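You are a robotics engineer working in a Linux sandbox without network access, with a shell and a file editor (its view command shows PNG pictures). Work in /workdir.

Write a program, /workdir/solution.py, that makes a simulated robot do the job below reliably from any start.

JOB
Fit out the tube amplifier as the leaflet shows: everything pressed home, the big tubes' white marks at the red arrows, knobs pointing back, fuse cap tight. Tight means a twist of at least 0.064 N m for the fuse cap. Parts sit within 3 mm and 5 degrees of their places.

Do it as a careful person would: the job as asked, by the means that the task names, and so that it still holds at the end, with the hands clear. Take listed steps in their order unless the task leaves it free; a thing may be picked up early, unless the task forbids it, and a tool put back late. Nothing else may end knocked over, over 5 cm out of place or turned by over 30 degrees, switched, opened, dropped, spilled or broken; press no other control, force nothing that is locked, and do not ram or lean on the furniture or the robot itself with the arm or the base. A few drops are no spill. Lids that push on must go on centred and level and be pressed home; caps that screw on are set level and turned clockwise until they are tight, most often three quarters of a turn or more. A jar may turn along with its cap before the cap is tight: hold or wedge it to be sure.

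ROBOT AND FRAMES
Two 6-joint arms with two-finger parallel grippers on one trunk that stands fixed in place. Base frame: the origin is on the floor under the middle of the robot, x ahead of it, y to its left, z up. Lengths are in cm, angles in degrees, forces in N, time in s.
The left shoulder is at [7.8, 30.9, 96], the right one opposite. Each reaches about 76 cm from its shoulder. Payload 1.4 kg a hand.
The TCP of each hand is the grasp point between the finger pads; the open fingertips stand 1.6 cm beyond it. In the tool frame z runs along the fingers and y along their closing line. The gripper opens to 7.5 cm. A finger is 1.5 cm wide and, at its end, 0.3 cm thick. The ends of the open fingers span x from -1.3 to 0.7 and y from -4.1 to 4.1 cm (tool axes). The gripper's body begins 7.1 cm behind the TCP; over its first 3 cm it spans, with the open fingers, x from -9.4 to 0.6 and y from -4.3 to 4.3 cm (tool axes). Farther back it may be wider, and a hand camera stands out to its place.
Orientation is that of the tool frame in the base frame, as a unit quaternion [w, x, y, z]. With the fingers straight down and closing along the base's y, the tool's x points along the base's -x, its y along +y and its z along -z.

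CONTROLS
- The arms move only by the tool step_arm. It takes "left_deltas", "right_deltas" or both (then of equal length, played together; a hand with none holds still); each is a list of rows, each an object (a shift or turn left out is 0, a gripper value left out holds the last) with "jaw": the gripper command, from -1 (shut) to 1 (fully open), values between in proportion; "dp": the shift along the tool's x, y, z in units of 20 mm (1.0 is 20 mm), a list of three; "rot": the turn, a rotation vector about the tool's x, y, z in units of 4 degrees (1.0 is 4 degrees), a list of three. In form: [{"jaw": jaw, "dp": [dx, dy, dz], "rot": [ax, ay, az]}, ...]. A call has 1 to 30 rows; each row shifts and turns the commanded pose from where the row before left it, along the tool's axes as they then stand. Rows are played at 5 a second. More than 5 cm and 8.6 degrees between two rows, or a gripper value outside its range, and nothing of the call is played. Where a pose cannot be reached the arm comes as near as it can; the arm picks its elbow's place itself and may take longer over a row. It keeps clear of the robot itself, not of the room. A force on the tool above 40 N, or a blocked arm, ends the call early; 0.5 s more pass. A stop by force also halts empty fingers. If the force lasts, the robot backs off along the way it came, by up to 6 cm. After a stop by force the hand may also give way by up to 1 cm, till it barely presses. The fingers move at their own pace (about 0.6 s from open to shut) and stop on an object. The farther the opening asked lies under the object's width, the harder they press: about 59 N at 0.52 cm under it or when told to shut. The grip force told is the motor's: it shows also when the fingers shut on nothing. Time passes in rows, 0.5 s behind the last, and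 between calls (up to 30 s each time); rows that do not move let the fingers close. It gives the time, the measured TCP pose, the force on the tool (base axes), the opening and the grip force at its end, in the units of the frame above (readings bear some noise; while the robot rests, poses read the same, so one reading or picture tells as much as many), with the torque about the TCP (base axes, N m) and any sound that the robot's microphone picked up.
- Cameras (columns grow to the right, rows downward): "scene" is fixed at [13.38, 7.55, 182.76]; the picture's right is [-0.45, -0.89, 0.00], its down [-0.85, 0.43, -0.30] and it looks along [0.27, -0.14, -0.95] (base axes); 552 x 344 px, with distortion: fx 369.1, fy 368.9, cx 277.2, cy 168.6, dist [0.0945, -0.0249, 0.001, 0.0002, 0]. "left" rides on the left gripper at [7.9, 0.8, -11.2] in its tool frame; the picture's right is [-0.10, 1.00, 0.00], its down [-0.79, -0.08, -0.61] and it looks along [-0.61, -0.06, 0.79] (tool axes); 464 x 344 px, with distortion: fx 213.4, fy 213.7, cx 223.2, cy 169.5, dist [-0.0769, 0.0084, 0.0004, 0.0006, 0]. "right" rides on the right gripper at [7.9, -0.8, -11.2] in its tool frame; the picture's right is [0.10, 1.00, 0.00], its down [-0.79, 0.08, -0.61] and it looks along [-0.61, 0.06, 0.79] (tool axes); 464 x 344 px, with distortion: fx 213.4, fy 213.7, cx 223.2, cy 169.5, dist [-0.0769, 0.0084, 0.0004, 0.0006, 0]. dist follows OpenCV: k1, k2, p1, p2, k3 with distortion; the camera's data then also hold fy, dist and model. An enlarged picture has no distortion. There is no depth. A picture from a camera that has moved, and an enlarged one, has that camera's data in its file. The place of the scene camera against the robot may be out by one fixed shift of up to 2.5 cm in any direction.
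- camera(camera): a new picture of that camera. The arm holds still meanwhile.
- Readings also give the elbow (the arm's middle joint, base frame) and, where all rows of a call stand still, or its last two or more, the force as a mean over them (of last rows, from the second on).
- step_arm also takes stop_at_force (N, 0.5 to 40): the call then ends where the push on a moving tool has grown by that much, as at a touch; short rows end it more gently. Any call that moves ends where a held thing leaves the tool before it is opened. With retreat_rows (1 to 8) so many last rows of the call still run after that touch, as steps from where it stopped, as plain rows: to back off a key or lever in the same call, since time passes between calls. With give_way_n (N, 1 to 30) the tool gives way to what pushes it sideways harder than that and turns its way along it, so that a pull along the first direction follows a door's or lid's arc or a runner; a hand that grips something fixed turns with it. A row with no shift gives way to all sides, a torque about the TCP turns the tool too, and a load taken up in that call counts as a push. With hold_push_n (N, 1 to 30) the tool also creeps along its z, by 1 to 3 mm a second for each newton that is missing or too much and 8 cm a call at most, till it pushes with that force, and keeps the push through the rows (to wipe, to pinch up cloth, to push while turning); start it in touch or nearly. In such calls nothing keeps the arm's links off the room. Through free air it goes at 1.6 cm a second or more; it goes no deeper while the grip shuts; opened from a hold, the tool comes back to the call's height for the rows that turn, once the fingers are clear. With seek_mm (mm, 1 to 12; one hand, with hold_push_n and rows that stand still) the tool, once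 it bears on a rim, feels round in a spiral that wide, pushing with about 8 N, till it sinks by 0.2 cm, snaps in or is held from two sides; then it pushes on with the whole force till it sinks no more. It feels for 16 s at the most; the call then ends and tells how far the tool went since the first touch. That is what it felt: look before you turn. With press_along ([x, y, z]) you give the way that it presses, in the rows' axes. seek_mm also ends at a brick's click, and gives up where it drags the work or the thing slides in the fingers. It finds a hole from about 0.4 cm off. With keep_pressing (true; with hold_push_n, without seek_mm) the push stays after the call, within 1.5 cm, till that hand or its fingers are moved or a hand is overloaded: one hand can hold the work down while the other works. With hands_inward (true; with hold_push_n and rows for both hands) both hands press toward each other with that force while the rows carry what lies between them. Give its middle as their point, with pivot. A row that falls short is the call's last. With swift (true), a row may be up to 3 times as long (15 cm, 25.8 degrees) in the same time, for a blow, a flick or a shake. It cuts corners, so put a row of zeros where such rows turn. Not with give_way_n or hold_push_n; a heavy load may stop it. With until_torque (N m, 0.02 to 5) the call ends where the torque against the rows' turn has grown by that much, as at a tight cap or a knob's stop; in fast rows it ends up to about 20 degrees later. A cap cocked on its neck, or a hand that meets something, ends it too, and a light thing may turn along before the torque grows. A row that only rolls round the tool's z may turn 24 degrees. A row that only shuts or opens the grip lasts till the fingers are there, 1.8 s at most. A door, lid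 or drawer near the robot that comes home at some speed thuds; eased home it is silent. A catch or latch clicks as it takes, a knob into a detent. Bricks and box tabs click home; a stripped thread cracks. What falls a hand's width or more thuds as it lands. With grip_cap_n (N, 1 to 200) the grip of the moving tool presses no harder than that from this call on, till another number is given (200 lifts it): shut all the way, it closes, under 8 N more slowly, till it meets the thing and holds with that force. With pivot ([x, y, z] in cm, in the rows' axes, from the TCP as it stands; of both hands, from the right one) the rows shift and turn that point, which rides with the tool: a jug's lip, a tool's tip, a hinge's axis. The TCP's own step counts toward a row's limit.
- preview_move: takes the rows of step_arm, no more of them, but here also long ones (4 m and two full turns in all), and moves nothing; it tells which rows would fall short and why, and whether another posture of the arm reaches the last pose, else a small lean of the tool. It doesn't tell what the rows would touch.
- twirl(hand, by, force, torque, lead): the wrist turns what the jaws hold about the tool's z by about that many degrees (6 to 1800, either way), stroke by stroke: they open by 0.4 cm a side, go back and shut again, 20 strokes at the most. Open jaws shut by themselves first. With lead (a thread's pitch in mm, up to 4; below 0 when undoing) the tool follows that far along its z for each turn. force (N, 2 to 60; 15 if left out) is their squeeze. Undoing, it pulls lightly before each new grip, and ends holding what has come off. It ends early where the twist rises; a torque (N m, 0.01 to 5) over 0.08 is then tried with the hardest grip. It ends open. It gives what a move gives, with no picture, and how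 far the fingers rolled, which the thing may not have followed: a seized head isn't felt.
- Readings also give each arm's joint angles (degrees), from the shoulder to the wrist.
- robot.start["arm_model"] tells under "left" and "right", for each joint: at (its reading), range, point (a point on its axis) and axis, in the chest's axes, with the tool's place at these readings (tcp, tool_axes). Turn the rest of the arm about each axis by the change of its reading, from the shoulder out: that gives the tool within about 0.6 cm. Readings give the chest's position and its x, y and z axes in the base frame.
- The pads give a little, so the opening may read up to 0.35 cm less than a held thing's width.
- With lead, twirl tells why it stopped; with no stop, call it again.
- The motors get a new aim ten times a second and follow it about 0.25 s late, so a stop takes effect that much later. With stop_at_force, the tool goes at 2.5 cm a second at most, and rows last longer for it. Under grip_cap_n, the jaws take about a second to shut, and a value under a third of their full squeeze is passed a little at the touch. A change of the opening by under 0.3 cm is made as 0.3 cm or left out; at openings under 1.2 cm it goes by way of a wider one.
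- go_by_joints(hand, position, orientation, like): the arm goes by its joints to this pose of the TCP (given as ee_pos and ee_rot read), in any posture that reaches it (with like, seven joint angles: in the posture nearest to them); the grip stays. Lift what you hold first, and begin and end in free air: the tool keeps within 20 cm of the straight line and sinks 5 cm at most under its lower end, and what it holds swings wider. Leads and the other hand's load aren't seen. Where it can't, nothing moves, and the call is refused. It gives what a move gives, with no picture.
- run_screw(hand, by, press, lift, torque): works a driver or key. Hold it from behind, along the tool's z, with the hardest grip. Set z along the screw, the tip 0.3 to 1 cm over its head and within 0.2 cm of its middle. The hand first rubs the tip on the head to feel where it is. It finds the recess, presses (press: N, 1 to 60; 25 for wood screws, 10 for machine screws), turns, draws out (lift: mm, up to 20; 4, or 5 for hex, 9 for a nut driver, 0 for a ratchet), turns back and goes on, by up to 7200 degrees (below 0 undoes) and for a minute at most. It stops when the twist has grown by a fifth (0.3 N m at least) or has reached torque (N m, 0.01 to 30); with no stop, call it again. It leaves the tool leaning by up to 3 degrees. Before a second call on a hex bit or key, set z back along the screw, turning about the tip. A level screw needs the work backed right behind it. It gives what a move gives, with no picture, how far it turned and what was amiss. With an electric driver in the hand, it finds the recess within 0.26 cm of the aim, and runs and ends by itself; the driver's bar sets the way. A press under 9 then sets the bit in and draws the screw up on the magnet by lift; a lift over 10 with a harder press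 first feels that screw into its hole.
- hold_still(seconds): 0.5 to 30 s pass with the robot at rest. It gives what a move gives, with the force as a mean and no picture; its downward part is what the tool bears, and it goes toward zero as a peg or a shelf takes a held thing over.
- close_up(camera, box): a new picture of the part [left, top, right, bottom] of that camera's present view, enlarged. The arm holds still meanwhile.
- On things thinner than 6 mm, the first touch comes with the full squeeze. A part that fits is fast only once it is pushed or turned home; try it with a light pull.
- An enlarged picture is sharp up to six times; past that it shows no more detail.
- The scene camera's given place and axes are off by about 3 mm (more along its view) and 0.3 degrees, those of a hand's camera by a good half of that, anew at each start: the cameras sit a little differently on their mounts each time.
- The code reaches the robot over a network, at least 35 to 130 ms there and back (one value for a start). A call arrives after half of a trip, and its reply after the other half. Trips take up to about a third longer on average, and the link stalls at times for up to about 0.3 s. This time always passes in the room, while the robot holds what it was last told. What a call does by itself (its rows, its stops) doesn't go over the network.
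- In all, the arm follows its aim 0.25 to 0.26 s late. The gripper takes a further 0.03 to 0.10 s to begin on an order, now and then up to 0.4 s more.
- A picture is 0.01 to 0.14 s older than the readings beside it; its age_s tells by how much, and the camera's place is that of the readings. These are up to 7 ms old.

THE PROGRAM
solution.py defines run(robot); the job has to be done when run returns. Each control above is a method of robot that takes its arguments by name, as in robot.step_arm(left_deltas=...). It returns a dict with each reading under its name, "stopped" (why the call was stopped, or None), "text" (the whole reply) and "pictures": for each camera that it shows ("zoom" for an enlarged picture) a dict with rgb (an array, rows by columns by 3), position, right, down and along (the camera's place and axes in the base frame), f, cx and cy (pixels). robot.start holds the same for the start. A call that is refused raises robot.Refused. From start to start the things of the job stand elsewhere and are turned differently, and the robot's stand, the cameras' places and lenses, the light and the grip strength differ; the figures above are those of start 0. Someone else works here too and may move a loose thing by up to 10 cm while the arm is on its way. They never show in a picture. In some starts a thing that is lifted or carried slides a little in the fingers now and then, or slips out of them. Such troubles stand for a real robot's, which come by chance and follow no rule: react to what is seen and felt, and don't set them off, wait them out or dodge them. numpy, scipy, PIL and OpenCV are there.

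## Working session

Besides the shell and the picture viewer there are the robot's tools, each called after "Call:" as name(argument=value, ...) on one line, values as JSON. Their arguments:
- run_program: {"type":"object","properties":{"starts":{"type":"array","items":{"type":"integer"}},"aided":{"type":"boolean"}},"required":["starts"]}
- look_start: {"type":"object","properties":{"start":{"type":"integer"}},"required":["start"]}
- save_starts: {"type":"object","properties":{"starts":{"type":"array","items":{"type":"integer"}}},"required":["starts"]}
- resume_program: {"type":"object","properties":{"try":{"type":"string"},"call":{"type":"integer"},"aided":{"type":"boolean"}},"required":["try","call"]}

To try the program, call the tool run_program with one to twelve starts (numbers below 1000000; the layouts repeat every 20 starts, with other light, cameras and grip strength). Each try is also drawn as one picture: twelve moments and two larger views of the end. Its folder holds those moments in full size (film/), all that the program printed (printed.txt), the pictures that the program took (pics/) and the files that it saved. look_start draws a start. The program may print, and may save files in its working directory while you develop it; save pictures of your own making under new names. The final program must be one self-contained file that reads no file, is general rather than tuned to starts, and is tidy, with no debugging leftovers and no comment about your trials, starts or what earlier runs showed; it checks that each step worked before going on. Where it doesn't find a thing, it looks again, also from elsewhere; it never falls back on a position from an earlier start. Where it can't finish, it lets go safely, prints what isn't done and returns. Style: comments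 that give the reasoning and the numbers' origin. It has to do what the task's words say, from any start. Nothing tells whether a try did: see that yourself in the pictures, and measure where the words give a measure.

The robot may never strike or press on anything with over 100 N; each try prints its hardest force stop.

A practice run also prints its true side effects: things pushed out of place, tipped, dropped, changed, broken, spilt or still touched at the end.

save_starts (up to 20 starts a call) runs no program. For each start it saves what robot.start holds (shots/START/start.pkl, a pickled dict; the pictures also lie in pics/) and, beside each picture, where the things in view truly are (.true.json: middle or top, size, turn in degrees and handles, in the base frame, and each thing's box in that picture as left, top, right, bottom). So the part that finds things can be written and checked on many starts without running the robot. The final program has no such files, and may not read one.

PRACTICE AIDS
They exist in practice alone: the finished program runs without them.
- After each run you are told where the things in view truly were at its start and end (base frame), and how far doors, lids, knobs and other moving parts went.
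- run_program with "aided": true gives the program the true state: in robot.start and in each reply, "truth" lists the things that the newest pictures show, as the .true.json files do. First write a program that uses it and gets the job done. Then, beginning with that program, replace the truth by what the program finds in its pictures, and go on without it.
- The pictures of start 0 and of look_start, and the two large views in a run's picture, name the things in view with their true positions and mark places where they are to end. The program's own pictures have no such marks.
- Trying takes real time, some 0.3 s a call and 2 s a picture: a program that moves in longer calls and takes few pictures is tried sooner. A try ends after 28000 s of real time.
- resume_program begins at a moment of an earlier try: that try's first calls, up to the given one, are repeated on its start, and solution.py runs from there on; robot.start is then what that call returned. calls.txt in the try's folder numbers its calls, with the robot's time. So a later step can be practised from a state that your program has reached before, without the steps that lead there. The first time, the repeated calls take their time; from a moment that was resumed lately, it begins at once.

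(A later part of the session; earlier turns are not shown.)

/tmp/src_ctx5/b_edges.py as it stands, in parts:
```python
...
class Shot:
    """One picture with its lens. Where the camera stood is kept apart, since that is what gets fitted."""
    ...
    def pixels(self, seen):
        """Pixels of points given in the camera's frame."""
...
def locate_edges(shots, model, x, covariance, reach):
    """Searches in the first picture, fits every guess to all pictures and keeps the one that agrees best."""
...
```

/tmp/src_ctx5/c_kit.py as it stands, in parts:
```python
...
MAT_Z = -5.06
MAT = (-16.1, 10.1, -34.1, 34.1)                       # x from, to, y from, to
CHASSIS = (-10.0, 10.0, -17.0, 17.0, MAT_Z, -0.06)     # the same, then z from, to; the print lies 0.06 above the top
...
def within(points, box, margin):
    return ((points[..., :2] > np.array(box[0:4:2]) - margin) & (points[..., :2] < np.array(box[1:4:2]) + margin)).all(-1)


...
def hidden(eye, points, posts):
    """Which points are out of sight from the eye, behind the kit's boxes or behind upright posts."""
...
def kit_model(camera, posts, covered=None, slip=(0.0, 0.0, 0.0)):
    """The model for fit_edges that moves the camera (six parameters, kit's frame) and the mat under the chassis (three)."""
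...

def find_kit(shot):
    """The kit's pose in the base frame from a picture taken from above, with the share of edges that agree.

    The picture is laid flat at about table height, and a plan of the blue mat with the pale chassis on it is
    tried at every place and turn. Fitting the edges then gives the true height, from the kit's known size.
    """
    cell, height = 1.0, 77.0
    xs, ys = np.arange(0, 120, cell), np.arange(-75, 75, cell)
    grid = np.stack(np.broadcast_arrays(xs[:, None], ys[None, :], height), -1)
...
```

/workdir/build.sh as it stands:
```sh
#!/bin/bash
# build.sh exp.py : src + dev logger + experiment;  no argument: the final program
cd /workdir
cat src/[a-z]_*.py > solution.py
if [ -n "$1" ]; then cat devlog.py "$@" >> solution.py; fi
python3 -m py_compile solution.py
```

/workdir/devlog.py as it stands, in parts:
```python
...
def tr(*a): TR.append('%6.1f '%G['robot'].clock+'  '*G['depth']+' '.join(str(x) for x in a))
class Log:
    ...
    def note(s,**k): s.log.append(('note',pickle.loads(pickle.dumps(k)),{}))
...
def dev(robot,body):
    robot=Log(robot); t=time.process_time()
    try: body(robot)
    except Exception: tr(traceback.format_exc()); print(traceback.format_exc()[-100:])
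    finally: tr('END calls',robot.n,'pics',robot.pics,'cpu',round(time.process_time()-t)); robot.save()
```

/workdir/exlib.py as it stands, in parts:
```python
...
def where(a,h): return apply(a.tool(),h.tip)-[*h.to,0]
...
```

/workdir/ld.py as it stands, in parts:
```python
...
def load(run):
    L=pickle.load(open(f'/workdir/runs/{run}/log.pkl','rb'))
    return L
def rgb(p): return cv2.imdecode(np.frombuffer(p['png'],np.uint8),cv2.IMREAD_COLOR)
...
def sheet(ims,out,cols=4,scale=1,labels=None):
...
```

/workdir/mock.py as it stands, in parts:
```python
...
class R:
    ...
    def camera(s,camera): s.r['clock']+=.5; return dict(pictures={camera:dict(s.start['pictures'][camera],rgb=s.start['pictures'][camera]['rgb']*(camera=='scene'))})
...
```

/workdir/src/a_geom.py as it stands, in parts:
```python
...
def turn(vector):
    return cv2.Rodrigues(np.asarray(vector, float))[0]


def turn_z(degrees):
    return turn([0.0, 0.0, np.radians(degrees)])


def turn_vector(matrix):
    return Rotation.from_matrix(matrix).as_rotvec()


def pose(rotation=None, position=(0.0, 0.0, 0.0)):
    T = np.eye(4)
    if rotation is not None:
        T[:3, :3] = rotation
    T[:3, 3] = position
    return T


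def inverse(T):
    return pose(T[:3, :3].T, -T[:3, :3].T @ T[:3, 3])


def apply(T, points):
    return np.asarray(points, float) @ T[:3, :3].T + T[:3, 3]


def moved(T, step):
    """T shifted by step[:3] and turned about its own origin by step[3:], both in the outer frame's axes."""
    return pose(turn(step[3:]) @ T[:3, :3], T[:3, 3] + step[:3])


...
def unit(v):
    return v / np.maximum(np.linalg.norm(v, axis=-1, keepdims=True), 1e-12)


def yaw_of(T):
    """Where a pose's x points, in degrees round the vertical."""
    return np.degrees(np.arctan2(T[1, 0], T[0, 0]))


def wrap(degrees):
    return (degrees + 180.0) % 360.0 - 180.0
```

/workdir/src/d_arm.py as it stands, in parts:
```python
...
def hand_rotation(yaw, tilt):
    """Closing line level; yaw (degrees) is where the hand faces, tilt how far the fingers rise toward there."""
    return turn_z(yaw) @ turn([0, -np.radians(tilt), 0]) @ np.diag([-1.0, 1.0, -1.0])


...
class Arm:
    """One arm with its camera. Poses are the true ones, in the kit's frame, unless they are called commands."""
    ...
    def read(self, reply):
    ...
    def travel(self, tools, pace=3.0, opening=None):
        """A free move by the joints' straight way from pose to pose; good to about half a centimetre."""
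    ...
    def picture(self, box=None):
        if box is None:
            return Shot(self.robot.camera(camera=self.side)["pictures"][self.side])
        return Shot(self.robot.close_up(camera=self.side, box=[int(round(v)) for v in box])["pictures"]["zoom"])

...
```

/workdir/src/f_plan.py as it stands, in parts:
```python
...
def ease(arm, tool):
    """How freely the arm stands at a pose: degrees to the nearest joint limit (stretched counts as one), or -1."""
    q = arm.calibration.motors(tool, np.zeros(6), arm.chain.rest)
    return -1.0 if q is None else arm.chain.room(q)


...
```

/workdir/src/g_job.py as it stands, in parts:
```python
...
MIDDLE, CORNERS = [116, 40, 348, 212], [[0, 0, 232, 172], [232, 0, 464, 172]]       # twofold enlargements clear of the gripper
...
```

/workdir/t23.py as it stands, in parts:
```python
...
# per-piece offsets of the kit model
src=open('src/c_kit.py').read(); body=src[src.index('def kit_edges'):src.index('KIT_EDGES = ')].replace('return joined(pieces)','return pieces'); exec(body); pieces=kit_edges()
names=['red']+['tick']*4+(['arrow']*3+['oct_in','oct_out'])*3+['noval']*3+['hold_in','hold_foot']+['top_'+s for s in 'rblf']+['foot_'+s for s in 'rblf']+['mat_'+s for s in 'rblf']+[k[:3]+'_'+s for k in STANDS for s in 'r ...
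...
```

View /workdir/v/a.png

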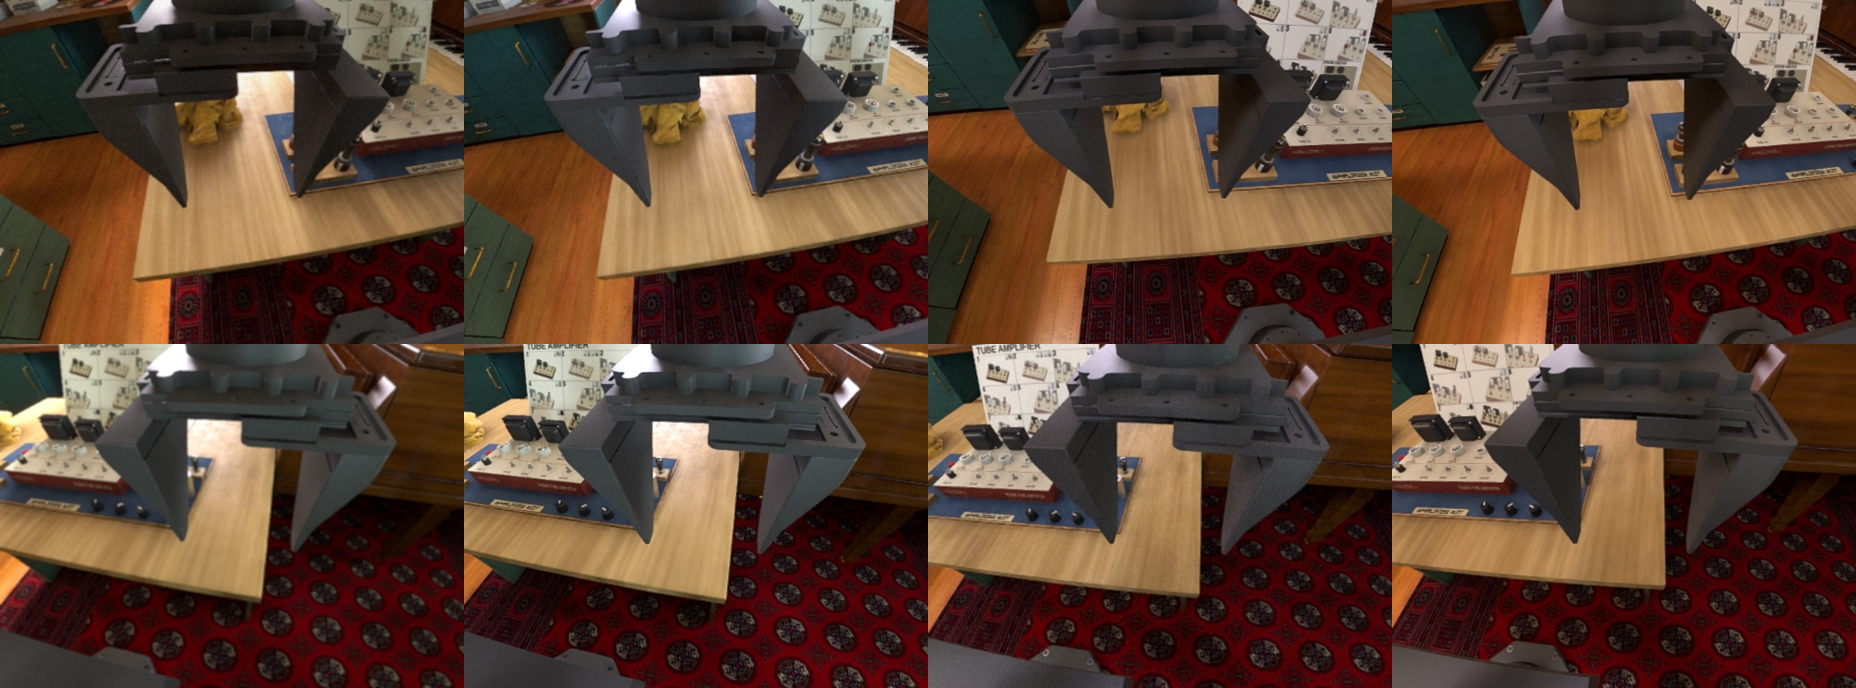

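```bash
cd /workdir && cat > x7.py <<'E'
def body(robot):
    arms=[Arm(robot,s,np.eye(4)) for s in('left','right')]
    for arm,side in zip(arms,(1,-1)):
        for i,((x,y,z),yaw,tilt) in enumerate([((35,30,112),-30,25),((40,22,112),-10,20),((33,42,108),-50,30)]):
            T=pose(hand_rotation(yaw*side,tilt),(x,y*side,z))
            tr(arm.side,i,ease(arm,T))
            arm.travel([T],opening=7.5)
            robot.note(tag='far',side=arm.side,i=i,q=arm.q,way=arm.way,opening=arm.opening)
            arm.picture(); arm.picture(MIDDLE)
        arm.travel([pose(hand_rotation(0,0),(27,42*side,99))])
    robot.note(tag='scene'); robot.camera(camera='scene')
def run(robot): dev(robot,body)
E
./build.sh x7.py && cat mock.py | head -60
```

```text
"""kinematic dry run of solution.py (vision stubbed)"""
import pickle,sys,os,time,numpy as np
exec(compile(open('/workdir/solution.py').read(),'solution.py','exec'))
os.makedirs('/tmp/mock',exist_ok=True); os.chdir('/tmp/mock')
TRUE=[(OUTPUT,-12.5,22.5,130),(OUTPUT,-12.5,30,200),(RECTIFIER,-5,30,215),(FUSE,-4.5,21.5,0),(CAP,2,24,0)]+[(DRIVER,1.5,y,0) for y in(-21.5,-26.7,-31.9)]+[(SHIELD,-6,y,0) for y in(-21.1,-26.7,-32.3)]+[(KNOB,-14.3,y,a+90) for y,a in zip((-12.8,-18.6,-24.4,-30.2),(-65,-130,-25,-105))]
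M={}
def _search(j,arm,shots):
    M['job']=j
    for k,x,y,a in TRUE:
        if (y>0)==(arm.side=='left') and k in j.missing():
            p=Part(k,pose(turn_z(a),(x,y,-4.96+k.lift))); p.marked=k.mark is not None; j.parts.append(p)
Job.search=_search; Arm.locate=lambda *a:True
def measure(kind,guess,*a,**k): G['meas']=None; G['surprise']=[]; G['shares']=[]; return Sighting(guess,spreads(.05,.05,1,1),True,.9)
def slid_pose(kind,guess,*a): return guess
if 'G' not in globals(): G={}
class R:
    class Refused(Exception): pass
    def __init__(s):
        s.start=pickle.load(open('/workdir/shots/%s/start.pkl'%(sys.argv[1:] or [0])[0],'rb')); s.r={k:v for k,v in s.start.items() if k not in('pictures','arm_model','truth')}; s.r['stopped']=None
        chest=pose(np.array(s.start["chest axes"],float).T,s.start["chest position"]); s.ch={k:Chain(s.start['arm_model'][k],chest) for k in('left','right')}
        s.q={k:c.rest for k,c in s.ch.items()}; s.C={k:c.pose(c.rest) for k,c in s.ch.items()}
    def step_arm(s,**k):
        heard={}; M['strokes']=M.get('strokes',0)+(k.get('grip_cap_n')==40)
        for side in s.ch:
            if side+'_deltas' not in k: continue
            assert 1<=len(k[side+'_deltas'])<=30
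            for r in k[side+'_deltas']:
                assert np.linalg.norm(r['dp'])<=2.5 and np.linalg.norm(r['rot'])<=2.15
                s.C[side]=s.C[side]@pose(turn(np.radians(r['rot'])*4),np.array(r['dp'])*2); s.r['clock']+=.2
                j=M.get('job'); C=s.C[side]
                q=s.ch[side].solve(C,s.q[side])
                if q is None: print('MOCK out of reach')
                else:
                    f=FRICTION*.9; s.q[side]=np.clip(s.q[side],q-f,q+f)
                if 'jaw' in r:
                    w=0
                    if j:
                        p=j.hold.part if j.hold else min(j.parts,key=lambda p:np.linalg.norm(p.pose[:3,3]+FITTINGS[p.kind].grip*UP-j.working.tool()[:3,3])); w=FITTINGS[p.kind].width
                    s.r[side+'_gripper_width']=max(w,(r['jaw']+1)*3.75)
            if j and j.hold and j.working:
                a=j.working; z=(a.calibration.tool(s.q[side],a.way)@j.hold.inside)[:3,3]; h=FITTINGS[j.hold.part.kind].home
                if z[2]>h+.3: M['z']=z
                if (j.hold.part.place or abs(z[1])<17 and z[0]>-10) and z[2]<h-.3:
                    heard={'heard':'snap'}; s.q[side]=a.motors(j.hold.tool(min([p for _,p in STEPS],key=lambda p:np.linalg.norm(p-M.get('z',z)[:2])),h))
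            T=s.ch[side].pose(s.q[side]); x,y,z,w=Rotation.from_matrix(T[:3,:3]).as_quat(); s.r[side+'_ee_rot']=[w,x,y,z]; s.r[side+'_ee_pos']=list(T[:3,3])
            a=np.zeros(7); a[s.ch[side].joints]=np.degrees(s.q[side]); s.r[side+'_joint angles']=list(a)
            s.r[side+'_moment']=[0,0,.2 if M.get('strokes',0)>9 else .03]
            if 'hold_push_n' in k: s.C[side]=T
        s.r['clock']+=.5
        return dict(s.r,pictures={},**heard)
    def camera(s,camera): s.r['clock']+=.5; return dict(pictures={camera:dict(s.start['pictures'][camera],rgb=s.start['pictures'][camera]['rgb']*(camera=='scene'))})
    def close_up(s,camera,box): return dict(pictures={'zoom':s.camera(camera)['pictures'][camera]})
    def __getattr__(s,n): return lambda **k: dict(s.r,pictures={})
t=time.time(); run(R()); print('mock time',time.time()-t)
```

```bash
cd /workdir && OMP_NUM_THREADS=1 timeout 200 python3 mock.py && cat /tmp/mock/trace.txt; cat ld.py
```

```text
.py", line 688, in travel
  File "solution.py", line 624, in motors
Trouble: a pose is out of reach

mock time 0.0866847038269043
   0.0 left 0 1.0108835413964923
   2.3 left 1 -1.0
   2.3 Traceback (most recent call last):
  File "solution.py", line 1868, in dev
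  File "solution.py", line 1877, in body
  File "solution.py", line 688, in travel
  File "solution.py", line 624, in motors
Trouble: a pose is out of reach

   2.3 END calls 3 pics 2 cpu 0
import pickle,cv2,numpy as np
def load(run):
    L=pickle.load(open(f'/workdir/runs/{run}/log.pkl','rb'))
    return L
def rgb(p): return cv2.imdecode(np.frombuffer(p['png'],np.uint8),cv2.IMREAD_COLOR)
def views(run):
    """list of dict(hand, reading, pics[]) one per rest pose"""
    L=load(run); V=[]; r=L[0][2]; cur=None; cmd=None
    for n,k,o in L[1:]:
        if n=='note': cmd=k.get('cmd',cmd); continue
        if n in('camera','close_up'):
            if cur is None or cur['cam']!=k['camera']:
                cur=dict(cam=k['camera'],r=r,pics=[],cmd=cmd); V.append(cur)
            p=list(o['pictures'].values())[0]; p['rgb']=rgb(p); cur['pics'].append(p)
        elif 'left_ee_pos' in o: r=o; cur=None
    return V,L[0][2]
def sheet(ims,out,cols=4,scale=1,labels=None):
    h=max(i.shape[0] for i in ims);w=max(i.shape[1] for i in ims)
    rows=(len(ims)+cols-1)//cols; W=np.zeros((rows*h,cols*w,3),np.uint8)
    for k,i in enumerate(ims):
        if i.ndim==2: i=np.dstack([i]*3)
        i=i.copy(); cv2.putText(i,str(labels[k] if labels else k),(2,12),0,0.45,(0,255,0),1)
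        W[(k//cols)*h:(k//cols)*h+i.shape[0],(k%cols)*w:(k%cols)*w+i.shape[1]]=i
    if scale!=1: W=cv2.resize(W,None,fx=scale,fy=scale,interpolation=cv2.INTER_AREA if scale<1 else cv2.INTER_CUBIC)
    cv2.imwrite(out,W[:,:,::-1])
```

```bash
cd /workdir && cat > t34.py <<'E'
import sys,pickle,numpy as np,cv2,glob,os
exec(''.join(open(f).read() for f in sorted(glob.glob('src/[a-z]_*.py'))))
class R: start=pickle.load(open('shots/32/start.pkl','rb'))
a=Arm(R,'left',np.eye(4))
for yaw in(0,-25,-50):
  for tilt in(25,35,45):
    print(yaw,tilt,[[int(ease(a,pose(hand_rotation(yaw,tilt),(x,30,z)))) for z in(100,104,108,112)] for x in(30,36,42)])
E
python3 t34.py
```

```text
0 25 [[30, 21, 12, 3], [33, 24, 15, 5], [33, 24, 14, 2]]
0 35 [[39, 31, 22, 14], [45, 36, 27, 18], [47, 38, 28, 18]]
0 45 [[41, 40, 32, 25], [47, 47, 39, 30], [56, 52, 43, 33]]
-25 25 [[27, 19, 10, 1], [30, 21, 12, 2], [30, 21, 11, -1]]
-25 35 [[35, 27, 18, 10], [41, 32, 23, 13], [43, 33, 24, 14]]
-25 45 [[43, 35, 27, 19], [50, 42, 34, 25], [55, 46, 37, 28]]
-50 25 [[20, 11, 2, -1], [23, 13, 4, -1], [22, 12, 2, -1]]
-50 35 [[24, 15, 7, -1], [29, 20, 10, 0], [30, 21, 11, -1]]
-50 45 [[27, 19, 10, 1], [35, 26, 17, 7], [38, 29, 20, 9]]
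```

```bash
cd /workdir && sed -i 's/\[((35,30,112),-30,25),((40,22,112),-10,20),((33,42,108),-50,30)\]/[((36,28,104),-25,30),((41,17,104),-10,30),((34,42,101),-45,35)]/' x7.py && ./build.sh x7.py && OMP_NUM_THREADS=1 timeout 200 python3 mock.py && cat /tmp/mock/trace.txt
```

```text
mock time 0.2394881248474121
   0.0 left 0 27.937451089035736
   2.5 left 1 30.529434209864483
   5.2 left 2 14.497905358524985
  13.4 right 0 27.937902027644636
  15.9 right 1 30.534716721965868
  18.6 right 2 14.507533228816271
  26.8 END calls 21 pics 13 cpu 0
```

Call:
run_program(starts=[32,112,114,118,145,117,123,1])

```text
start 32: the program ran to its end; ended at 24 s after 21 calls; force stops 0; side effects: none; picture: runs/030_start32/film.png
truly, at the start (base frame, cm): rectifier tube middle [53.0, 30.0, 79.6], turned -55.0 degrees; output tube middle [45.5, 22.5, 80.7], turned -140.0 degrees; output tube middle [45.5, 30.0, 80.7], turned -70.0 degrees; driver tube middle [59.5, -21.5, 78.6], turned -90.0 degrees; driver tube middle [59.5, -26.7, 78.6], turned -90.0 degrees; driver tube middle [59.5, -31.9, 78.6], turned -90.0 degrees; tube shield middle [52.0, -21.1, 78.4], turned -90.0 degrees; tube shield middle [52.0, -26.7, 78.4], turned -90.0 degrees; tube shield middle [52.0, -32.3, 78.4], turned -90.0 degrees; fuse cap middle [60.0, 24.0, 76.6], turned -90.0 degrees; pointer knob middle [43.7, -12.8, 76.4], turned -65.0 degrees; pointer knob middle [43.7, -18.6, 76.4], turned -130.0 degrees; pointer knob middle [43.7, -24.4, 76.4], turned -25.0 degrees; pointer knob middle [43.7, -30.2, 76.4], turned -105.0 degrees
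truly, at the end (base frame, cm): rectifier tube middle [53.0, 30.0, 79.6], turned -55.0 degrees; output tube middle [45.5, 22.5, 80.7], turned -140.0 degrees; output tube middle [45.5, 30.0, 80.7], turned -70.0 degrees; driver tube middle [59.5, -21.5, 78.6], turned -90.0 degrees; driver tube middle [59.5, -26.7, 78.6], turned -90.0 degrees; driver tube middle [59.5, -31.9, 78.6], turned -90.0 degrees; tube shield middle [52.0, -21.1, 78.4], turned -90.0 degrees; tube shield middle [52.0, -26.7, 78.4], turned -90.0 degrees; tube shield middle [52.0, -32.3, 78.4], turned -90.0 degrees; fuse cap middle [60.0, 24.0, 76.6], turned -90.0 degrees; pointer knob middle [43.7, -12.8, 76.4], turned -65.0 degrees; pointer knob middle [43.7, -18.6, 76.4], turned -130.0 degrees; pointer knob middle [43.7, -24.4, 76.4], turned -25.0 degrees; pointer knob middle [43.7, -30.2, 76.4], turned -105.0 degrees

start 112: the program ran to its end; ended at 23 s after 21 calls; force stops 0; side effects: none; picture: runs/030_start112/film.png
truly, at the start (base frame, cm): rectifier tube middle [53.0, 30.0, 79.6], turned -55.0 degrees; output tube middle [45.5, 22.5, 80.7], turned -140.0 degrees; output tube middle [45.5, 30.0, 80.7], turned -70.0 degrees; driver tube middle [59.5, -21.5, 78.6], turned -90.0 degrees; driver tube middle [59.5, -26.7, 78.6], turned -90.0 degrees; driver tube middle [59.5, -31.9, 78.6], turned -90.0 degrees; tube shield middle [52.0, -21.1, 78.4], turned -90.0 degrees; tube shield middle [52.0, -26.7, 78.4], turned -90.0 degrees; tube shield middle [52.0, -32.3, 78.4], turned -90.0 degrees; fuse cap middle [60.0, 24.0, 76.6], turned -90.0 degrees; pointer knob middle [43.7, -12.8, 76.4], turned -65.0 degrees; pointer knob middle [43.7, -18.6, 76.4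], turned -130.0 degrees; pointer knob middle [43.7, -24.4, 76.4], turned -25.0 degrees; pointer knob middle [43.7, -30.2, 76.4], turned -105.0 degrees
truly, at the end (base frame, cm): rectifier tube middle [53.0, 30.0, 79.6], turned -55.0 degrees; output tube middle [45.5, 22.5, 80.7], turned -140.0 degrees; output tube middle [45.5, 30.0, 80.7], turned -70.0 degrees; driver tube middle [59.5, -21.5, 78.6], turned -90.0 degrees; driver tube middle [59.5, -26.7, 78.6], turned -90.0 degrees; driver tube middle [59.5, -31.9, 78.6], turned -90.0 degrees; tube shield middle [52.0, -21.1, 78.4], turned -90.0 degrees; tube shield middle [52.0, -26.7, 78.4], turned -90.0 degrees; tube shield middle [52.0, -32.3, 78.4], turned -90.0 degrees; fuse cap middle [60.0, 24.0, 76.6], turned -90.0 degrees; pointer knob middle [43.7, -12.8, 76.4], turned -65.0 degrees; pointer knob middle [43.7, -18.6, 76.4], turned -130.0 degrees; pointer knob middle [43.7, -24.4, 76.4], turned -25.0 degrees; pointer knob middle [43.7, -30.2, 76.4], turned -105.0 degrees

start 114: the program ran to its end; ended at 24 s after 21 calls; force stops 0; side effects: none; picture: runs/030_start114/film.png
truly, at the start (base frame, cm): rectifier tube middle [53.0, 30.0, 79.6], turned -55.0 degrees; output tube middle [45.5, 22.5, 80.7], turned -140.0 degrees; output tube middle [45.5, 30.0, 80.7], turned -70.0 degrees; driver tube middle [59.5, -21.5, 78.6], turned -90.0 degrees; driver tube middle [59.5, -26.7, 78.6], turned -90.0 degrees; driver tube middle [59.5, -31.9, 78.6], turned -90.0 degrees; tube shield middle [52.0, -21.1, 78.4], turned -90.0 degrees; tube shield middle [52.0, -26.7, 78.4], turned -90.0 degrees; tube shield middle [52.0, -32.3, 78.4], turned -90.0 degrees; fuse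 cap middle [60.0, 24.0, 76.6], turned -90.0 degrees; pointer knob middle [43.7, -12.8, 76.4], turned -65.0 degrees; pointer knob middle [43.7, -18.6, 76.4], turned -130.0 degrees; pointer knob middle [43.7, -24.4, 76.4], turned -25.0 degrees
truly, at the end (base frame, cm): rectifier tube middle [53.0, 30.0, 79.6], turned -55.0 degrees; output tube middle [45.5, 22.5, 80.7], turned -140.0 degrees; output tube middle [45.5, 30.0, 80.7], turned -70.0 degrees; driver tube middle [59.5, -21.5, 78.6], turned -90.0 degrees; driver tube middle [59.5, -26.7, 78.6], turned -90.0 degrees; driver tube middle [59.5, -31.9, 78.6], turned -90.0 degrees; tube shield middle [52.0, -21.1, 78.4], turned -90.0 degrees; tube shield middle [52.0, -26.7, 78.4], turned -90.0 degrees; tube shield middle [52.0, -32.3, 78.4], turned -90.0 degrees; fuse cap middle [60.0, 24.0, 76.6], turned -90.0 degrees; pointer knob middle [43.7, -12.8, 76.4], turned -65.0 degrees; pointer knob middle [43.7, -18.6, 76.4], turned -130.0 degrees; pointer knob middle [43.7, -24.4, 76.4], turned -25.0 degrees; pointer knob middle [43.7, -30.2, 76.4], turned -105.0 degrees

start 118: the program ran to its end; ended at 24 s after 21 calls; force stops 0; side effects: none; picture: runs/030_start118/film.png
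truly, at the start (base frame, cm): rectifier tube middle [53.0, 30.0, 79.6], turned -55.0 degrees; output tube middle [45.5, 22.5, 80.7], turned -140.0 degrees; output tube middle [45.5, 30.0, 80.7], turned -70.0 degrees; driver tube middle [59.5, -21.5, 78.6], turned -90.0 degrees; driver tube middle [59.5, -26.7, 78.6], turned -90.0 degrees; driver tube middle [59.5, -31.9, 78.6], turned -90.0 degrees; tube shield middle [52.0, -21.1, 78.4], turned -90.0 degrees; tube shield middle [52.0, -26.7, 78.4], turned -90.0 degrees; tube shield middle [52.0, -32.3, 78.4], turned -90.0 degrees; fuse cap middle [60.0, 24.0, 76.6], turned -90.0 degrees; pointer knob middle [43.7, -12.8, 76.4], turned -65.0 degrees; pointer knob middle [43.7, -18.6, 76.4], turned -130.0 degrees; pointer knob middle [43.7, -24.4, 76.4], turned -25.0 degrees
truly, at the end (base frame, cm): rectifier tube middle [53.0, 30.0, 79.6], turned -55.0 degrees; output tube middle [45.5, 22.5, 80.7], turned -140.0 degrees; output tube middle [45.5, 30.0, 80.7], turned -70.0 degrees; driver tube middle [59.5, -21.5, 78.6], turned -90.0 degrees; driver tube middle [59.5, -26.7, 78.6], turned -90.0 degrees; driver tube middle [59.5, -31.9, 78.6], turned -90.0 degrees; tube shield middle [52.0, -21.1, 78.4], turned -90.0 degrees; tube shield middle [52.0, -26.7, 78.4], turned -90.0 degrees; tube shield middle [52.0, -32.3, 78.4], turned -90.0 degrees; fuse cap middle [60.0, 24.0, 76.6], turned -90.0 degrees; pointer knob middle [43.7, -12.8, 76.4], turned -65.0 degrees; pointer knob middle [43.7, -18.6, 76.4], turned -130.0 degrees; pointer knob middle [43.7, -24.4, 76.4], turned -25.0 degrees; pointer knob middle [43.7, -30.2, 76.4], turned -105.0 degrees

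start 145: the program ran to its end; ended at 22 s after 21 calls; force stops 0; side effects: none; picture: runs/030_start145/film.png
truly, at the start (base frame, cm): rectifier tube middle [53.0, 30.0, 79.6], turned -55.0 degrees; output tube middle [45.5, 22.5, 80.7], turned -140.0 degrees; output tube middle [45.5, 30.0, 80.7], turned -70.0 degrees; driver tube middle [59.5, -21.5, 78.6], turned -90.0 degrees; driver tube middle [59.5, -26.7, 78.6], turned -90.0 degrees; driver tube middle [59.5, -31.9, 78.6], turned -90.0 degrees; tube shield middle [52.0, -21.1, 78.4], turned -90.0 degrees; tube shield middle [52.0, -26.7, 78.4], turned -90.0 degrees; tube shield middle [52.0, -32.3, 78.4], turned -90.0 degrees; fuse cap middle [60.0, 24.0, 76.6], turned -90.0 degrees; pointer knob middle [43.7, -12.8, 76.4], turned -65.0 degrees; pointer knob middle [43.7, -18.6, 76.4], turned -130.0 degrees; pointer knob middle [43.7, -24.4, 76.4], turned -25.0 degrees; pointer knob middle [43.7, -30.2, 76.4], turned -105.0 degrees
truly, at the end (base frame, cm): rectifier tube middle [53.0, 30.0, 79.6], turned -55.0 degrees; output tube middle [45.5, 22.5, 80.7], turned -140.0 degrees; output tube middle [45.5, 30.0, 80.7], turned -70.0 degrees; driver tube middle [59.5, -21.5, 78.6], turned -90.0 degrees; driver tube middle [59.5, -26.7, 78.6], turned -90.0 degrees; driver tube middle [59.5, -31.9, 78.6], turned -90.0 degrees; tube shield middle [52.0, -21.1, 78.4], turned -90.0 degrees; tube shield middle [52.0, -26.7, 78.4], turned -90.0 degrees; tube shield middle [52.0, -32.3, 78.4], turned -90.0 degrees; fuse cap middle [60.0, 24.0, 76.6], turned -90.0 degrees; pointer knob middle [43.7, -12.8, 76.4], turned -65.0 degrees; pointer knob middle [43.7, -18.6, 76.4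], turned -130.0 degrees; pointer knob middle [43.7, -24.4, 76.4], turned -25.0 degrees; pointer knob middle [43.7, -30.2, 76.4], turned -105.0 degrees

start 117: the program ran to its end; ended at 23 s after 21 calls; force stops 0; side effects: none; picture: runs/030_start117/film.png
truly, at the start (base frame, cm): rectifier tube middle [53.0, 30.0, 79.6], turned -55.0 degrees; output tube middle [45.5, 22.5, 80.7], turned -140.0 degrees; driver tube middle [59.5, -21.5, 78.6], turned -90.0 degrees; driver tube middle [59.5, -26.7, 78.6], turned -90.0 degrees; driver tube middle [59.5, -31.9, 78.6], turned -90.0 degrees; tube shield middle [52.0, -21.1, 78.4], turned -90.0 degrees; tube shield middle [52.0, -26.7, 78.4], turned -90.0 degrees; tube shield middle [52.0, -32.3, 78.4], turned -90.0 degrees; fuse cap middle [60.0, 24.0, 76.6], turned -90.0 degrees; pointer knob middle [43.7, -12.8, 76.4], turned -65.0 degrees; pointer knob middle [43.7, -18.6, 76.4], turned -130.0 degrees; pointer knob middle [43.7, -24.4, 76.4], turned -25.0 degrees; pointer knob middle [43.7, -30.2, 76.4], turned -105.0 degrees
truly, at the end (base frame, cm): rectifier tube middle [53.0, 30.0, 79.6], turned -55.0 degrees; output tube middle [45.5, 22.5, 80.7], turned -140.0 degrees; output tube middle [45.5, 30.0, 80.7], turned -70.0 degrees; driver tube middle [59.5, -21.5, 78.6], turned -90.0 degrees; driver tube middle [59.5, -26.7, 78.6], turned -90.0 degrees; driver tube middle [59.5, -31.9, 78.6], turned -90.0 degrees; tube shield middle [52.0, -21.1, 78.4], turned -90.0 degrees; tube shield middle [52.0, -26.7, 78.4], turned -90.0 degrees; tube shield middle [52.0, -32.3, 78.4], turned -90.0 degrees; fuse cap middle [60.0, 24.0, 76.6], turned -90.0 degrees; pointer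 knob middle [43.7, -12.8, 76.4], turned -65.0 degrees; pointer knob middle [43.7, -18.6, 76.4], turned -130.0 degrees; pointer knob middle [43.7, -24.4, 76.4], turned -25.0 degrees; pointer knob middle [43.7, -30.2, 76.4], turned -105.0 degrees

start 123: the program ran to its end; ended at 22 s after 21 calls; force stops 0; side effects: none; picture: runs/030_start123/film.png
truly, at the start (base frame, cm): rectifier tube middle [53.0, 30.0, 79.6], turned -55.0 degrees; output tube middle [45.5, 22.5, 80.7], turned -140.0 degrees; output tube middle [45.5, 30.0, 80.7], turned -70.0 degrees; driver tube middle [59.5, -21.5, 78.6], turned -90.0 degrees; driver tube middle [59.5, -26.7, 78.6], turned -90.0 degrees; driver tube middle [59.5, -31.9, 78.6], turned -90.0 degrees; tube shield middle [52.0, -21.1, 78.4], turned -90.0 degrees; tube shield middle [52.0, -26.7, 78.4], turned -90.0 degrees; tube shield middle [52.0, -32.3, 78.4], turned -90.0 degrees; fuse cap middle [60.0, 24.0, 76.6], turned -90.0 degrees; pointer knob middle [43.7, -12.8, 76.4], turned -65.0 degrees; pointer knob middle [43.7, -18.6, 76.4], turned -130.0 degrees; pointer knob middle [43.7, -24.4, 76.4], turned -25.0 degrees; pointer knob middle [43.7, -30.2, 76.4], turned -105.0 degrees
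truly, at the end (base frame, cm): rectifier tube middle [53.0, 30.0, 79.6], turned -55.0 degrees; output tube middle [45.5, 22.5, 80.7], turned -140.0 degrees; output tube middle [45.5, 30.0, 80.7], turned -70.0 degrees; driver tube middle [59.5, -21.5, 78.6], turned -90.0 degrees; driver tube middle [59.5, -26.7, 78.6], turned -90.0 degrees; driver tube middle [59.5, -31.9, 78.6], turned -90.0 degrees; tube shield middle [52.0, -21.1, 78.4], turned -90.0 degrees; tube shield middle [52.0, -26.7, 78.4], turned -90.0 degrees; tube shield middle [52.0, -32.3, 78.4], turned -90.0 degrees; fuse cap middle [60.0, 24.0, 76.6], turned -90.0 degrees; pointer knob middle [43.7, -12.8, 76.4], turned -65.0 degrees; pointer knob middle [43.7, -18.6, 76.4], turned -130.0 degrees; pointer knob middle [43.7, -24.4, 76.4], turned -25.0 degrees; pointer knob middle [43.7, -30.2, 76.4], turned -105.0 degrees

start 1: the program ran to its end; ended at 23 s after 21 calls; force stops 0; side effects: none; picture: runs/030_start1/film.png
truly, at the start (base frame, cm): rectifier tube middle [53.0, 30.0, 79.6], turned -55.0 degrees; output tube middle [45.5, 22.5, 80.7], turned -140.0 degrees; output tube middle [45.5, 30.0, 80.7], turned -70.0 degrees; driver tube middle [59.5, -21.5, 78.6], turned -90.0 degrees; driver tube middle [59.5, -26.7, 78.6], turned -90.0 degrees; driver tube middle [59.5, -31.9, 78.6], turned -90.0 degrees; tube shield middle [52.0, -21.1, 78.4], turned -90.0 degrees; tube shield middle [52.0, -26.7, 78.4], turned -90.0 degrees; tube shield middle [52.0, -32.3, 78.4], turned -90.0 degrees; fuse cap middle [60.0, 24.0, 76.6], turned -90.0 degrees; pointer knob middle [43.7, -12.8, 76.4], turned -65.0 degrees; pointer knob middle [43.7, -18.6, 76.4],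 turned -130.0 degrees; pointer knob middle [43.7, -24.4, 76.4], turned -25.0 degrees; pointer knob middle [43.7, -30.2, 76.4], turned -105.0 degrees; amplifier kit board middle [55.0, 0.0, 75.7], turned -90.0 degrees; amplifier chassis middle [58.0, 0.0, 81.2], turned -90.0 degrees
truly, at the end (base frame, cm): rectifier tube middle [53.0, 30.0, 79.6], turned -55.0 degrees; output tube middle [45.5, 22.5, 80.7], turned -140.0 degrees; output tube middle [45.5, 30.0, 80.7], turned -70.0 degrees; driver tube middle [59.5, -21.5, 78.6], turned -90.0 degrees; driver tube middle [59.5, -26.7, 78.6], turned -90.0 degrees; driver tube middle [59.5, -31.9, 78.6], turned -90.0 degrees; tube shield middle [52.0, -21.1, 78.4], turned -90.0 degrees; tube shield middle [52.0, -26.7, 78.4], turned -90.0 degrees; tube shield middle [52.0, -32.3, 78.4], turned -90.0 degrees; fuse cap middle [60.0, 24.0, 76.6], turned -90.0 degrees; pointer knob middle [43.7, -12.8, 76.4], turned -65.0 degrees; pointer knob middle [43.7, -18.6, 76.4], turned -130.0 degrees; pointer knob middle [43.7, -24.4, 76.4], turned -25.0 degrees; pointer knob middle [43.7, -30.2, 76.4], turned -105.0 degrees
```

```bash
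cd /workdir && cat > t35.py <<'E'
from ld import *
ims=[]
for r in('32','118'):
    L=load('030_start'+r)
    ims+=[rgb(list(o['pictures'].values())[0])[::-1,::-1] for n,k,o in L if n=='camera' and k['camera']!='scene']
sheet(ims,'v/a.png',3,0.9)
E
python3 t35.py
```

```text
(no output)
```

View /workdir/v/a.png

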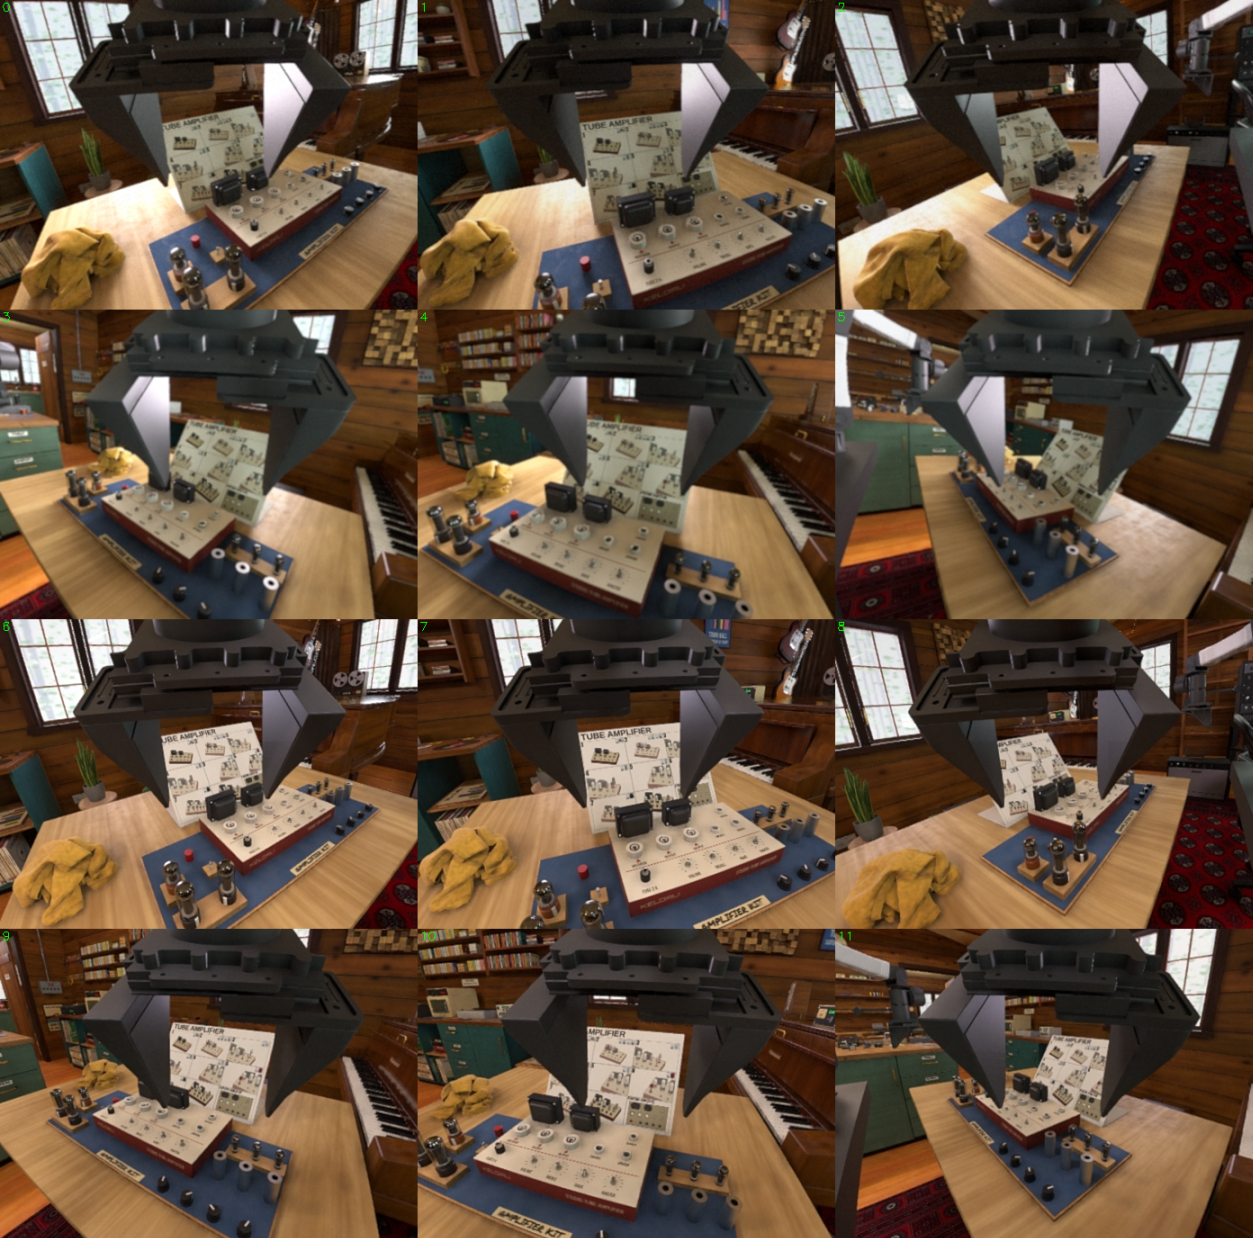

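```bash
cd /workdir && cp -r src /tmp/src_ctx6 && python3 - <<'E'
s=open('src/c_kit.py').read()
i=s.index('def find_kit(shot):')
s=s[:i]+'''def kit_colours(shot):
    """For each pixel, from 0 to 1: how much it looks like the blue mat, and like the pale top of the chassis."""
    red, green, blue = np.moveaxis(cv2.blur(shot.rgb, (2, 2)) + 8, -1, 0)
    mat = np.clip((blue / red - 1.1) * 3, 0, 1)
    return np.float32(np.dstack([mat, np.clip(np.minimum(blue, green) / 60 - 0.8, 0, 1) * (blue > 0.55 * red) * (1 - mat)]))


def kit_plan(points):
    """How much each of the two colours speaks for the kit at these places on it, or in a border 4 cm wide round it."""
    top = within(points, CHASSIS, 0)
    return np.float32(np.stack([np.where(within(points, MAT, 0), 1.0 - 2 * top, -1.0 * within(points, MAT, 4)), 0.5 * top], -1))


def colours_at(shot, colours, seen):
    return cv2.remap(colours, np.float32(shot.pixels(seen)), None, cv2.INTER_LINEAR) * (seen[..., 2:] > 3)


def find_kit(shot, sway, covered=None):
    """Where a camera stands in the kit's frame, and the fit that tells so; its told axes may be off by sway degrees.

    The picture is laid flat at about table height, and the kit's plan is tried on it at every place and turn. The
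    best match and the best reversed one are then shifted and tilted in space until the colours agree best.
    Fitting the edges last gives the true height, from the kit's known size, and tells right from wrong.
    """
    colours, height = kit_colours(shot), 77.0       # a table's usual height, and half of the chassis
    xs, ys, span = np.arange(0.0, 120), np.arange(-75.0, 75), np.arange(-42.0, 43)
    flat = colours_at(shot, colours, apply(inverse(shot.told), np.stack(np.broadcast_arrays(xs[:, None], ys, height), -1)))
    plan = np.stack(np.broadcast_arrays(span[:, None], span, 0.0), -1)
    matches = []
    for yaw in range(-180, 180, 4):
        wanted = kit_plan(plan @ turn_z(yaw))
        score = sum(cv2.filter2D(flat[..., i], -1, wanted[..., i], borderType=cv2.BORDER_CONSTANT) for i in (0, 1))
        i, j = np.unravel_index(score.argmax(), score.shape)
        matches.append((score[i, j], yaw, xs[i], ys[j]))
    best = max(matches)
    results = []
    for _, yaw, x, y in (best, max(match for match in matches if abs(wrap(match[1] - best[1])) > 150)):
        camera = match_colours(shot, colours, inverse(pose(turn_z(yaw), (x, y, height - MAT_Z / 2))) @ shot.told, sway)

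        def model(x, chosen):
            return kit_model(moved(np.eye(4), x) @ camera, [], covered)(np.zeros(9), chosen)

        sight = unit(camera[:3, 3])
        covariance = np.diag(np.r_[1.0, 1.0, 1.0, np.radians([sway / 2, sway / 2, 2])] ** 2)
        covariance[:3, :3] += (np.linalg.norm(camera[:3, 3]) / 30) ** 2 * np.outer(sight, sight)
        fit = locate_edges([shot], model, np.zeros(6), covariance, 30)
        results.append((moved(np.eye(4), fit.x) @ camera, fit))
    return max(results, key=lambda result: result[1].share)


def match_colours(shot, colours, camera, sway):
    """Moves the camera round the kit until the picture's colours fit the plan: a cloud of tries that narrows."""
    points = np.stack(np.meshgrid(np.arange(-20.0, 14, 1.5), np.arange(-37.5, 38, 1.5), [MAT_Z]), -1).reshape(-1, 3)
    points[within(points, CHASSIS, 0), 2] = 0
    points = points[~hidden(camera[:3, 3], points, [])]
    wanted, random = kit_plan(points), np.random.default_rng(0)
    sight = unit(camera[:3, 3])
    covariance = np.diag(np.r_[2.5, 2.5, 1.0, np.radians([sway, sway, 2 + sway])] ** 2)
    covariance[:3, :3] += (np.linalg.norm(camera[:3, 3]) / 15) ** 2 * np.outer(sight, sight)
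    precision, cloud = np.linalg.inv(covariance), random.multivariate_normal(np.zeros(6), covariance, 600)
    for _ in range(8):
        seen = np.stack([apply(inverse(moved(np.eye(4), x) @ camera), points) for x in cloud])
        score = (colours_at(shot, colours, seen) * wanted).sum((1, 2)) - ((cloud @ precision) * cloud).sum(1)
        best = cloud[np.argsort(-score)[:40]]
        cloud = random.multivariate_normal(best.mean(0), 1.5 * np.cov(best.T), 300)
    return moved(np.eye(4), best.mean(0)) @ camera


def levelled(T):
    return pose(turn_z(yaw_of(T)), T[:3, 3])
'''
open('src/c_kit.py','w').write(s)
E
cat > t36.py <<'E'
import sys,pickle,numpy as np,cv2,glob,os,time
exec(''.join(open(f).read() for f in sorted(glob.glob('src/[a-z]_*.py'))))
from ld import load,rgb
from multiprocessing import Pool
np.set_printoptions(precision=1,suppress=True)
def scene(d):
    s=pickle.load(open(f'shots/{d}/start.pkl','rb')); shot=Shot(s['pictures']['scene'])
    cam,fit=find_kit(shot,.3); kit=shot.told@inverse(cam)
    return fit.share,d,fit.hits,kit[:3,3]-[58,0,80.46],yaw_of(kit)
def hand(r):
    L=load('030_start'+r); out=[]
    class R: start=dict(L[0][2],pictures={k:dict(v,rgb=rgb(v)) for k,v in L[0][2]['pictures'].items()})
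    for j,(n,k,o) in enumerate(L):
        if n=='note' and k['tag']=='far':
            arm=Arm(R,k['side'],np.eye(4)); p=L[j+1][2]['pictures'][k['side']]; shot=Shot(dict(p,rgb=rgb(p)))
            t=time.time(); cam,fit=find_kit(shot,3,arm.covered); kit=shot.told@inverse(cam)
            out.append('%s%d %.2f/%d %s'%(k['side'][0],k['i'],fit.share,fit.hits,np.r_[kit[:3,3]-[58,0,80.46],np.degrees(turn_vector(kit[:3,:3]))].round().astype(int)))
    return r+' '+' | '.join(out)+' t%.1f'%(time.time()-t)
if __name__=='__main__':
    P=Pool(4)
    if 'h' in sys.argv[1]:
        for o in P.map(hand,'32 112 114 118 145 117 123 1'.split()): print(o)
    if 's' in sys.argv[1]:
        rows=sorted(P.map(scene,os.listdir('shots')),key=lambda r:r[0])
        for r in rows[:10]: print('%.2f'%r[0],*r[1:4],'%.1f'%r[4])
        E=np.array([np.r_[r[3],r[4]] for r in rows if r[0]>.5]); print(len(E),'sd',E.std(0),'max',np.abs(E).max(0))
E
nproc; OMP_NUM_THREADS=1 OPENBLAS_NUM_THREADS=1 timeout 550 python3 t36.py hs
```

```text
2
32 l0 0.76/512 [-1 -1 -1 -2  3  1] | l1 0.85/488 [-1  0 -1 -2  3  1] | l2 0.30/144 [26 28 -3  4  3 99] | r0 0.72/487 [ 1 -1 -2  1  3 -4] | r1 0.80/513 [ 1 -1 -1  0  2 -4] | r2 0.25/151 [ 15 -37  -1  -7   4 -97] t2.9
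112 l0 0.79/534 [ 0 -1 -1 -2  3  1] | l1 0.90/502 [-1  0 -1 -1  3  1] | l2 0.76/377 [ 1 -1  1 -3  2  2] | r0 0.81/545 [ 0 -1 -2  1  3 -4] | r1 0.91/582 [ 0 -1 -1  0  2 -4] | r2 0.40/225 [61 37 -5 -8  9 -1] t2.6
114 l0 0.82/554 [ 1 -1  1  0 -3 -2] | l1 0.91/553 [ 1 -1  1 -1 -2 -1] | l2 0.77/419 [ 1  1  0  2 -3 -1] | r0 0.79/538 [ 1  0  0  0 -1  0] | r1 0.89/568 [ 1  0  1  1 -1 -1] | r2 0.79/436 [ 0 -1 -2 -2  0  0] t2.3
118 l0 0.83/549 [ 1  0  0 -1  0  1] | l1 0.91/544 [ 1  0  0 -1  0  1] | l2 0.79/434 [ 1  0 -1  0  1  1] | r0 0.79/525 [ 1  0  2  0 -3  1] | r1 0.90/565 [ 1  1  2  1 -3  1] | r2 0.81/438 [ 1 -1  0 -2 -3  1] t2.3
145 l0 0.77/527 [ 0  0 -2  0  2  0] | l1 0.89/519 [ 0  0 -2  1  2  0] | l2 0.74/400 [ 0 -1 -2 -1  2  0] | r0 0.80/544 [ 1  1  0 -1 -2  1] | r1 0.89/566 [ 1  1  1  0 -1  1] | r2 0.79/424 [ 0  0 -1 -3 -2  1] t2.0
117 l0 0.76/521 [-1 -1  0  0  0 -2] | l1 0.85/508 [ 0  0  0  0  0 -1] | l2 0.72/392 [ 0  0 -1  1 -1 -1] | r0 0.78/534 [ 0  0 -1 -1  0  0] | r1 0.88/562 [ 0  0  0 -1  0  0] | r2 0.78/431 [ 0  0 -2 -1  0  0] t2.9
123 l0 0.82/569 [-2 -2 -2 -1  3 -3] | l1 0.90/507 [-2  0 -2  0  4 -2] | l2 0.79/403 [ 0 -3  1 -2  1 -1] | r0 0.81/553 [ 0  0  1 -1 -2  1] | r1 0.91/574 [ 0  1  1  0 -1  0] | r2 0.80/438 [ 0 -1 -1 -2 -1  0] t1.1
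1 l0 0.75/499 [ 2  1  2  0 -4  1] | l1 0.86/553 [ 2 -1  2 -2 -4  1] | l2 0.72/410 [ 1  2 -1  3 -2  1] | r0 0.73/495 [ 1  0  0  2  1 -2] | r1 0.86/555 [ 0  0  0  2  1 -2] | r2 0.75/359 [ 2  0  0  1  1 -3] t1.2
0.25 32 193 [-41.2  34.2   3.4] -141.9
0.26 132 163 [26.8 11.6 -2.5] 21.9
0.33 118 237 [ 34.9  -3.6 -10.6] 23.2
0.37 114 240 [26.8 13.7 -5.4] 22.2
0.47 145 344 [-0.9  0.9  0.5] 0.1
0.51 117 371 [ 1.8 -0.3  0.8] -0.1
0.60 15 447 [1.4 0.4 0.7] -0.3
0.61 123 437 [0.5 1.6 0.2] 0.1
0.61 149 464 [-0.3  1.   0.1] -0.0
0.66 112 481 [ 1.1 -0.6 -0. ] 0.2
75 sd [1.2 1.1 0.4 0.2] max [2.3 2.2 1.4 0.6]
```

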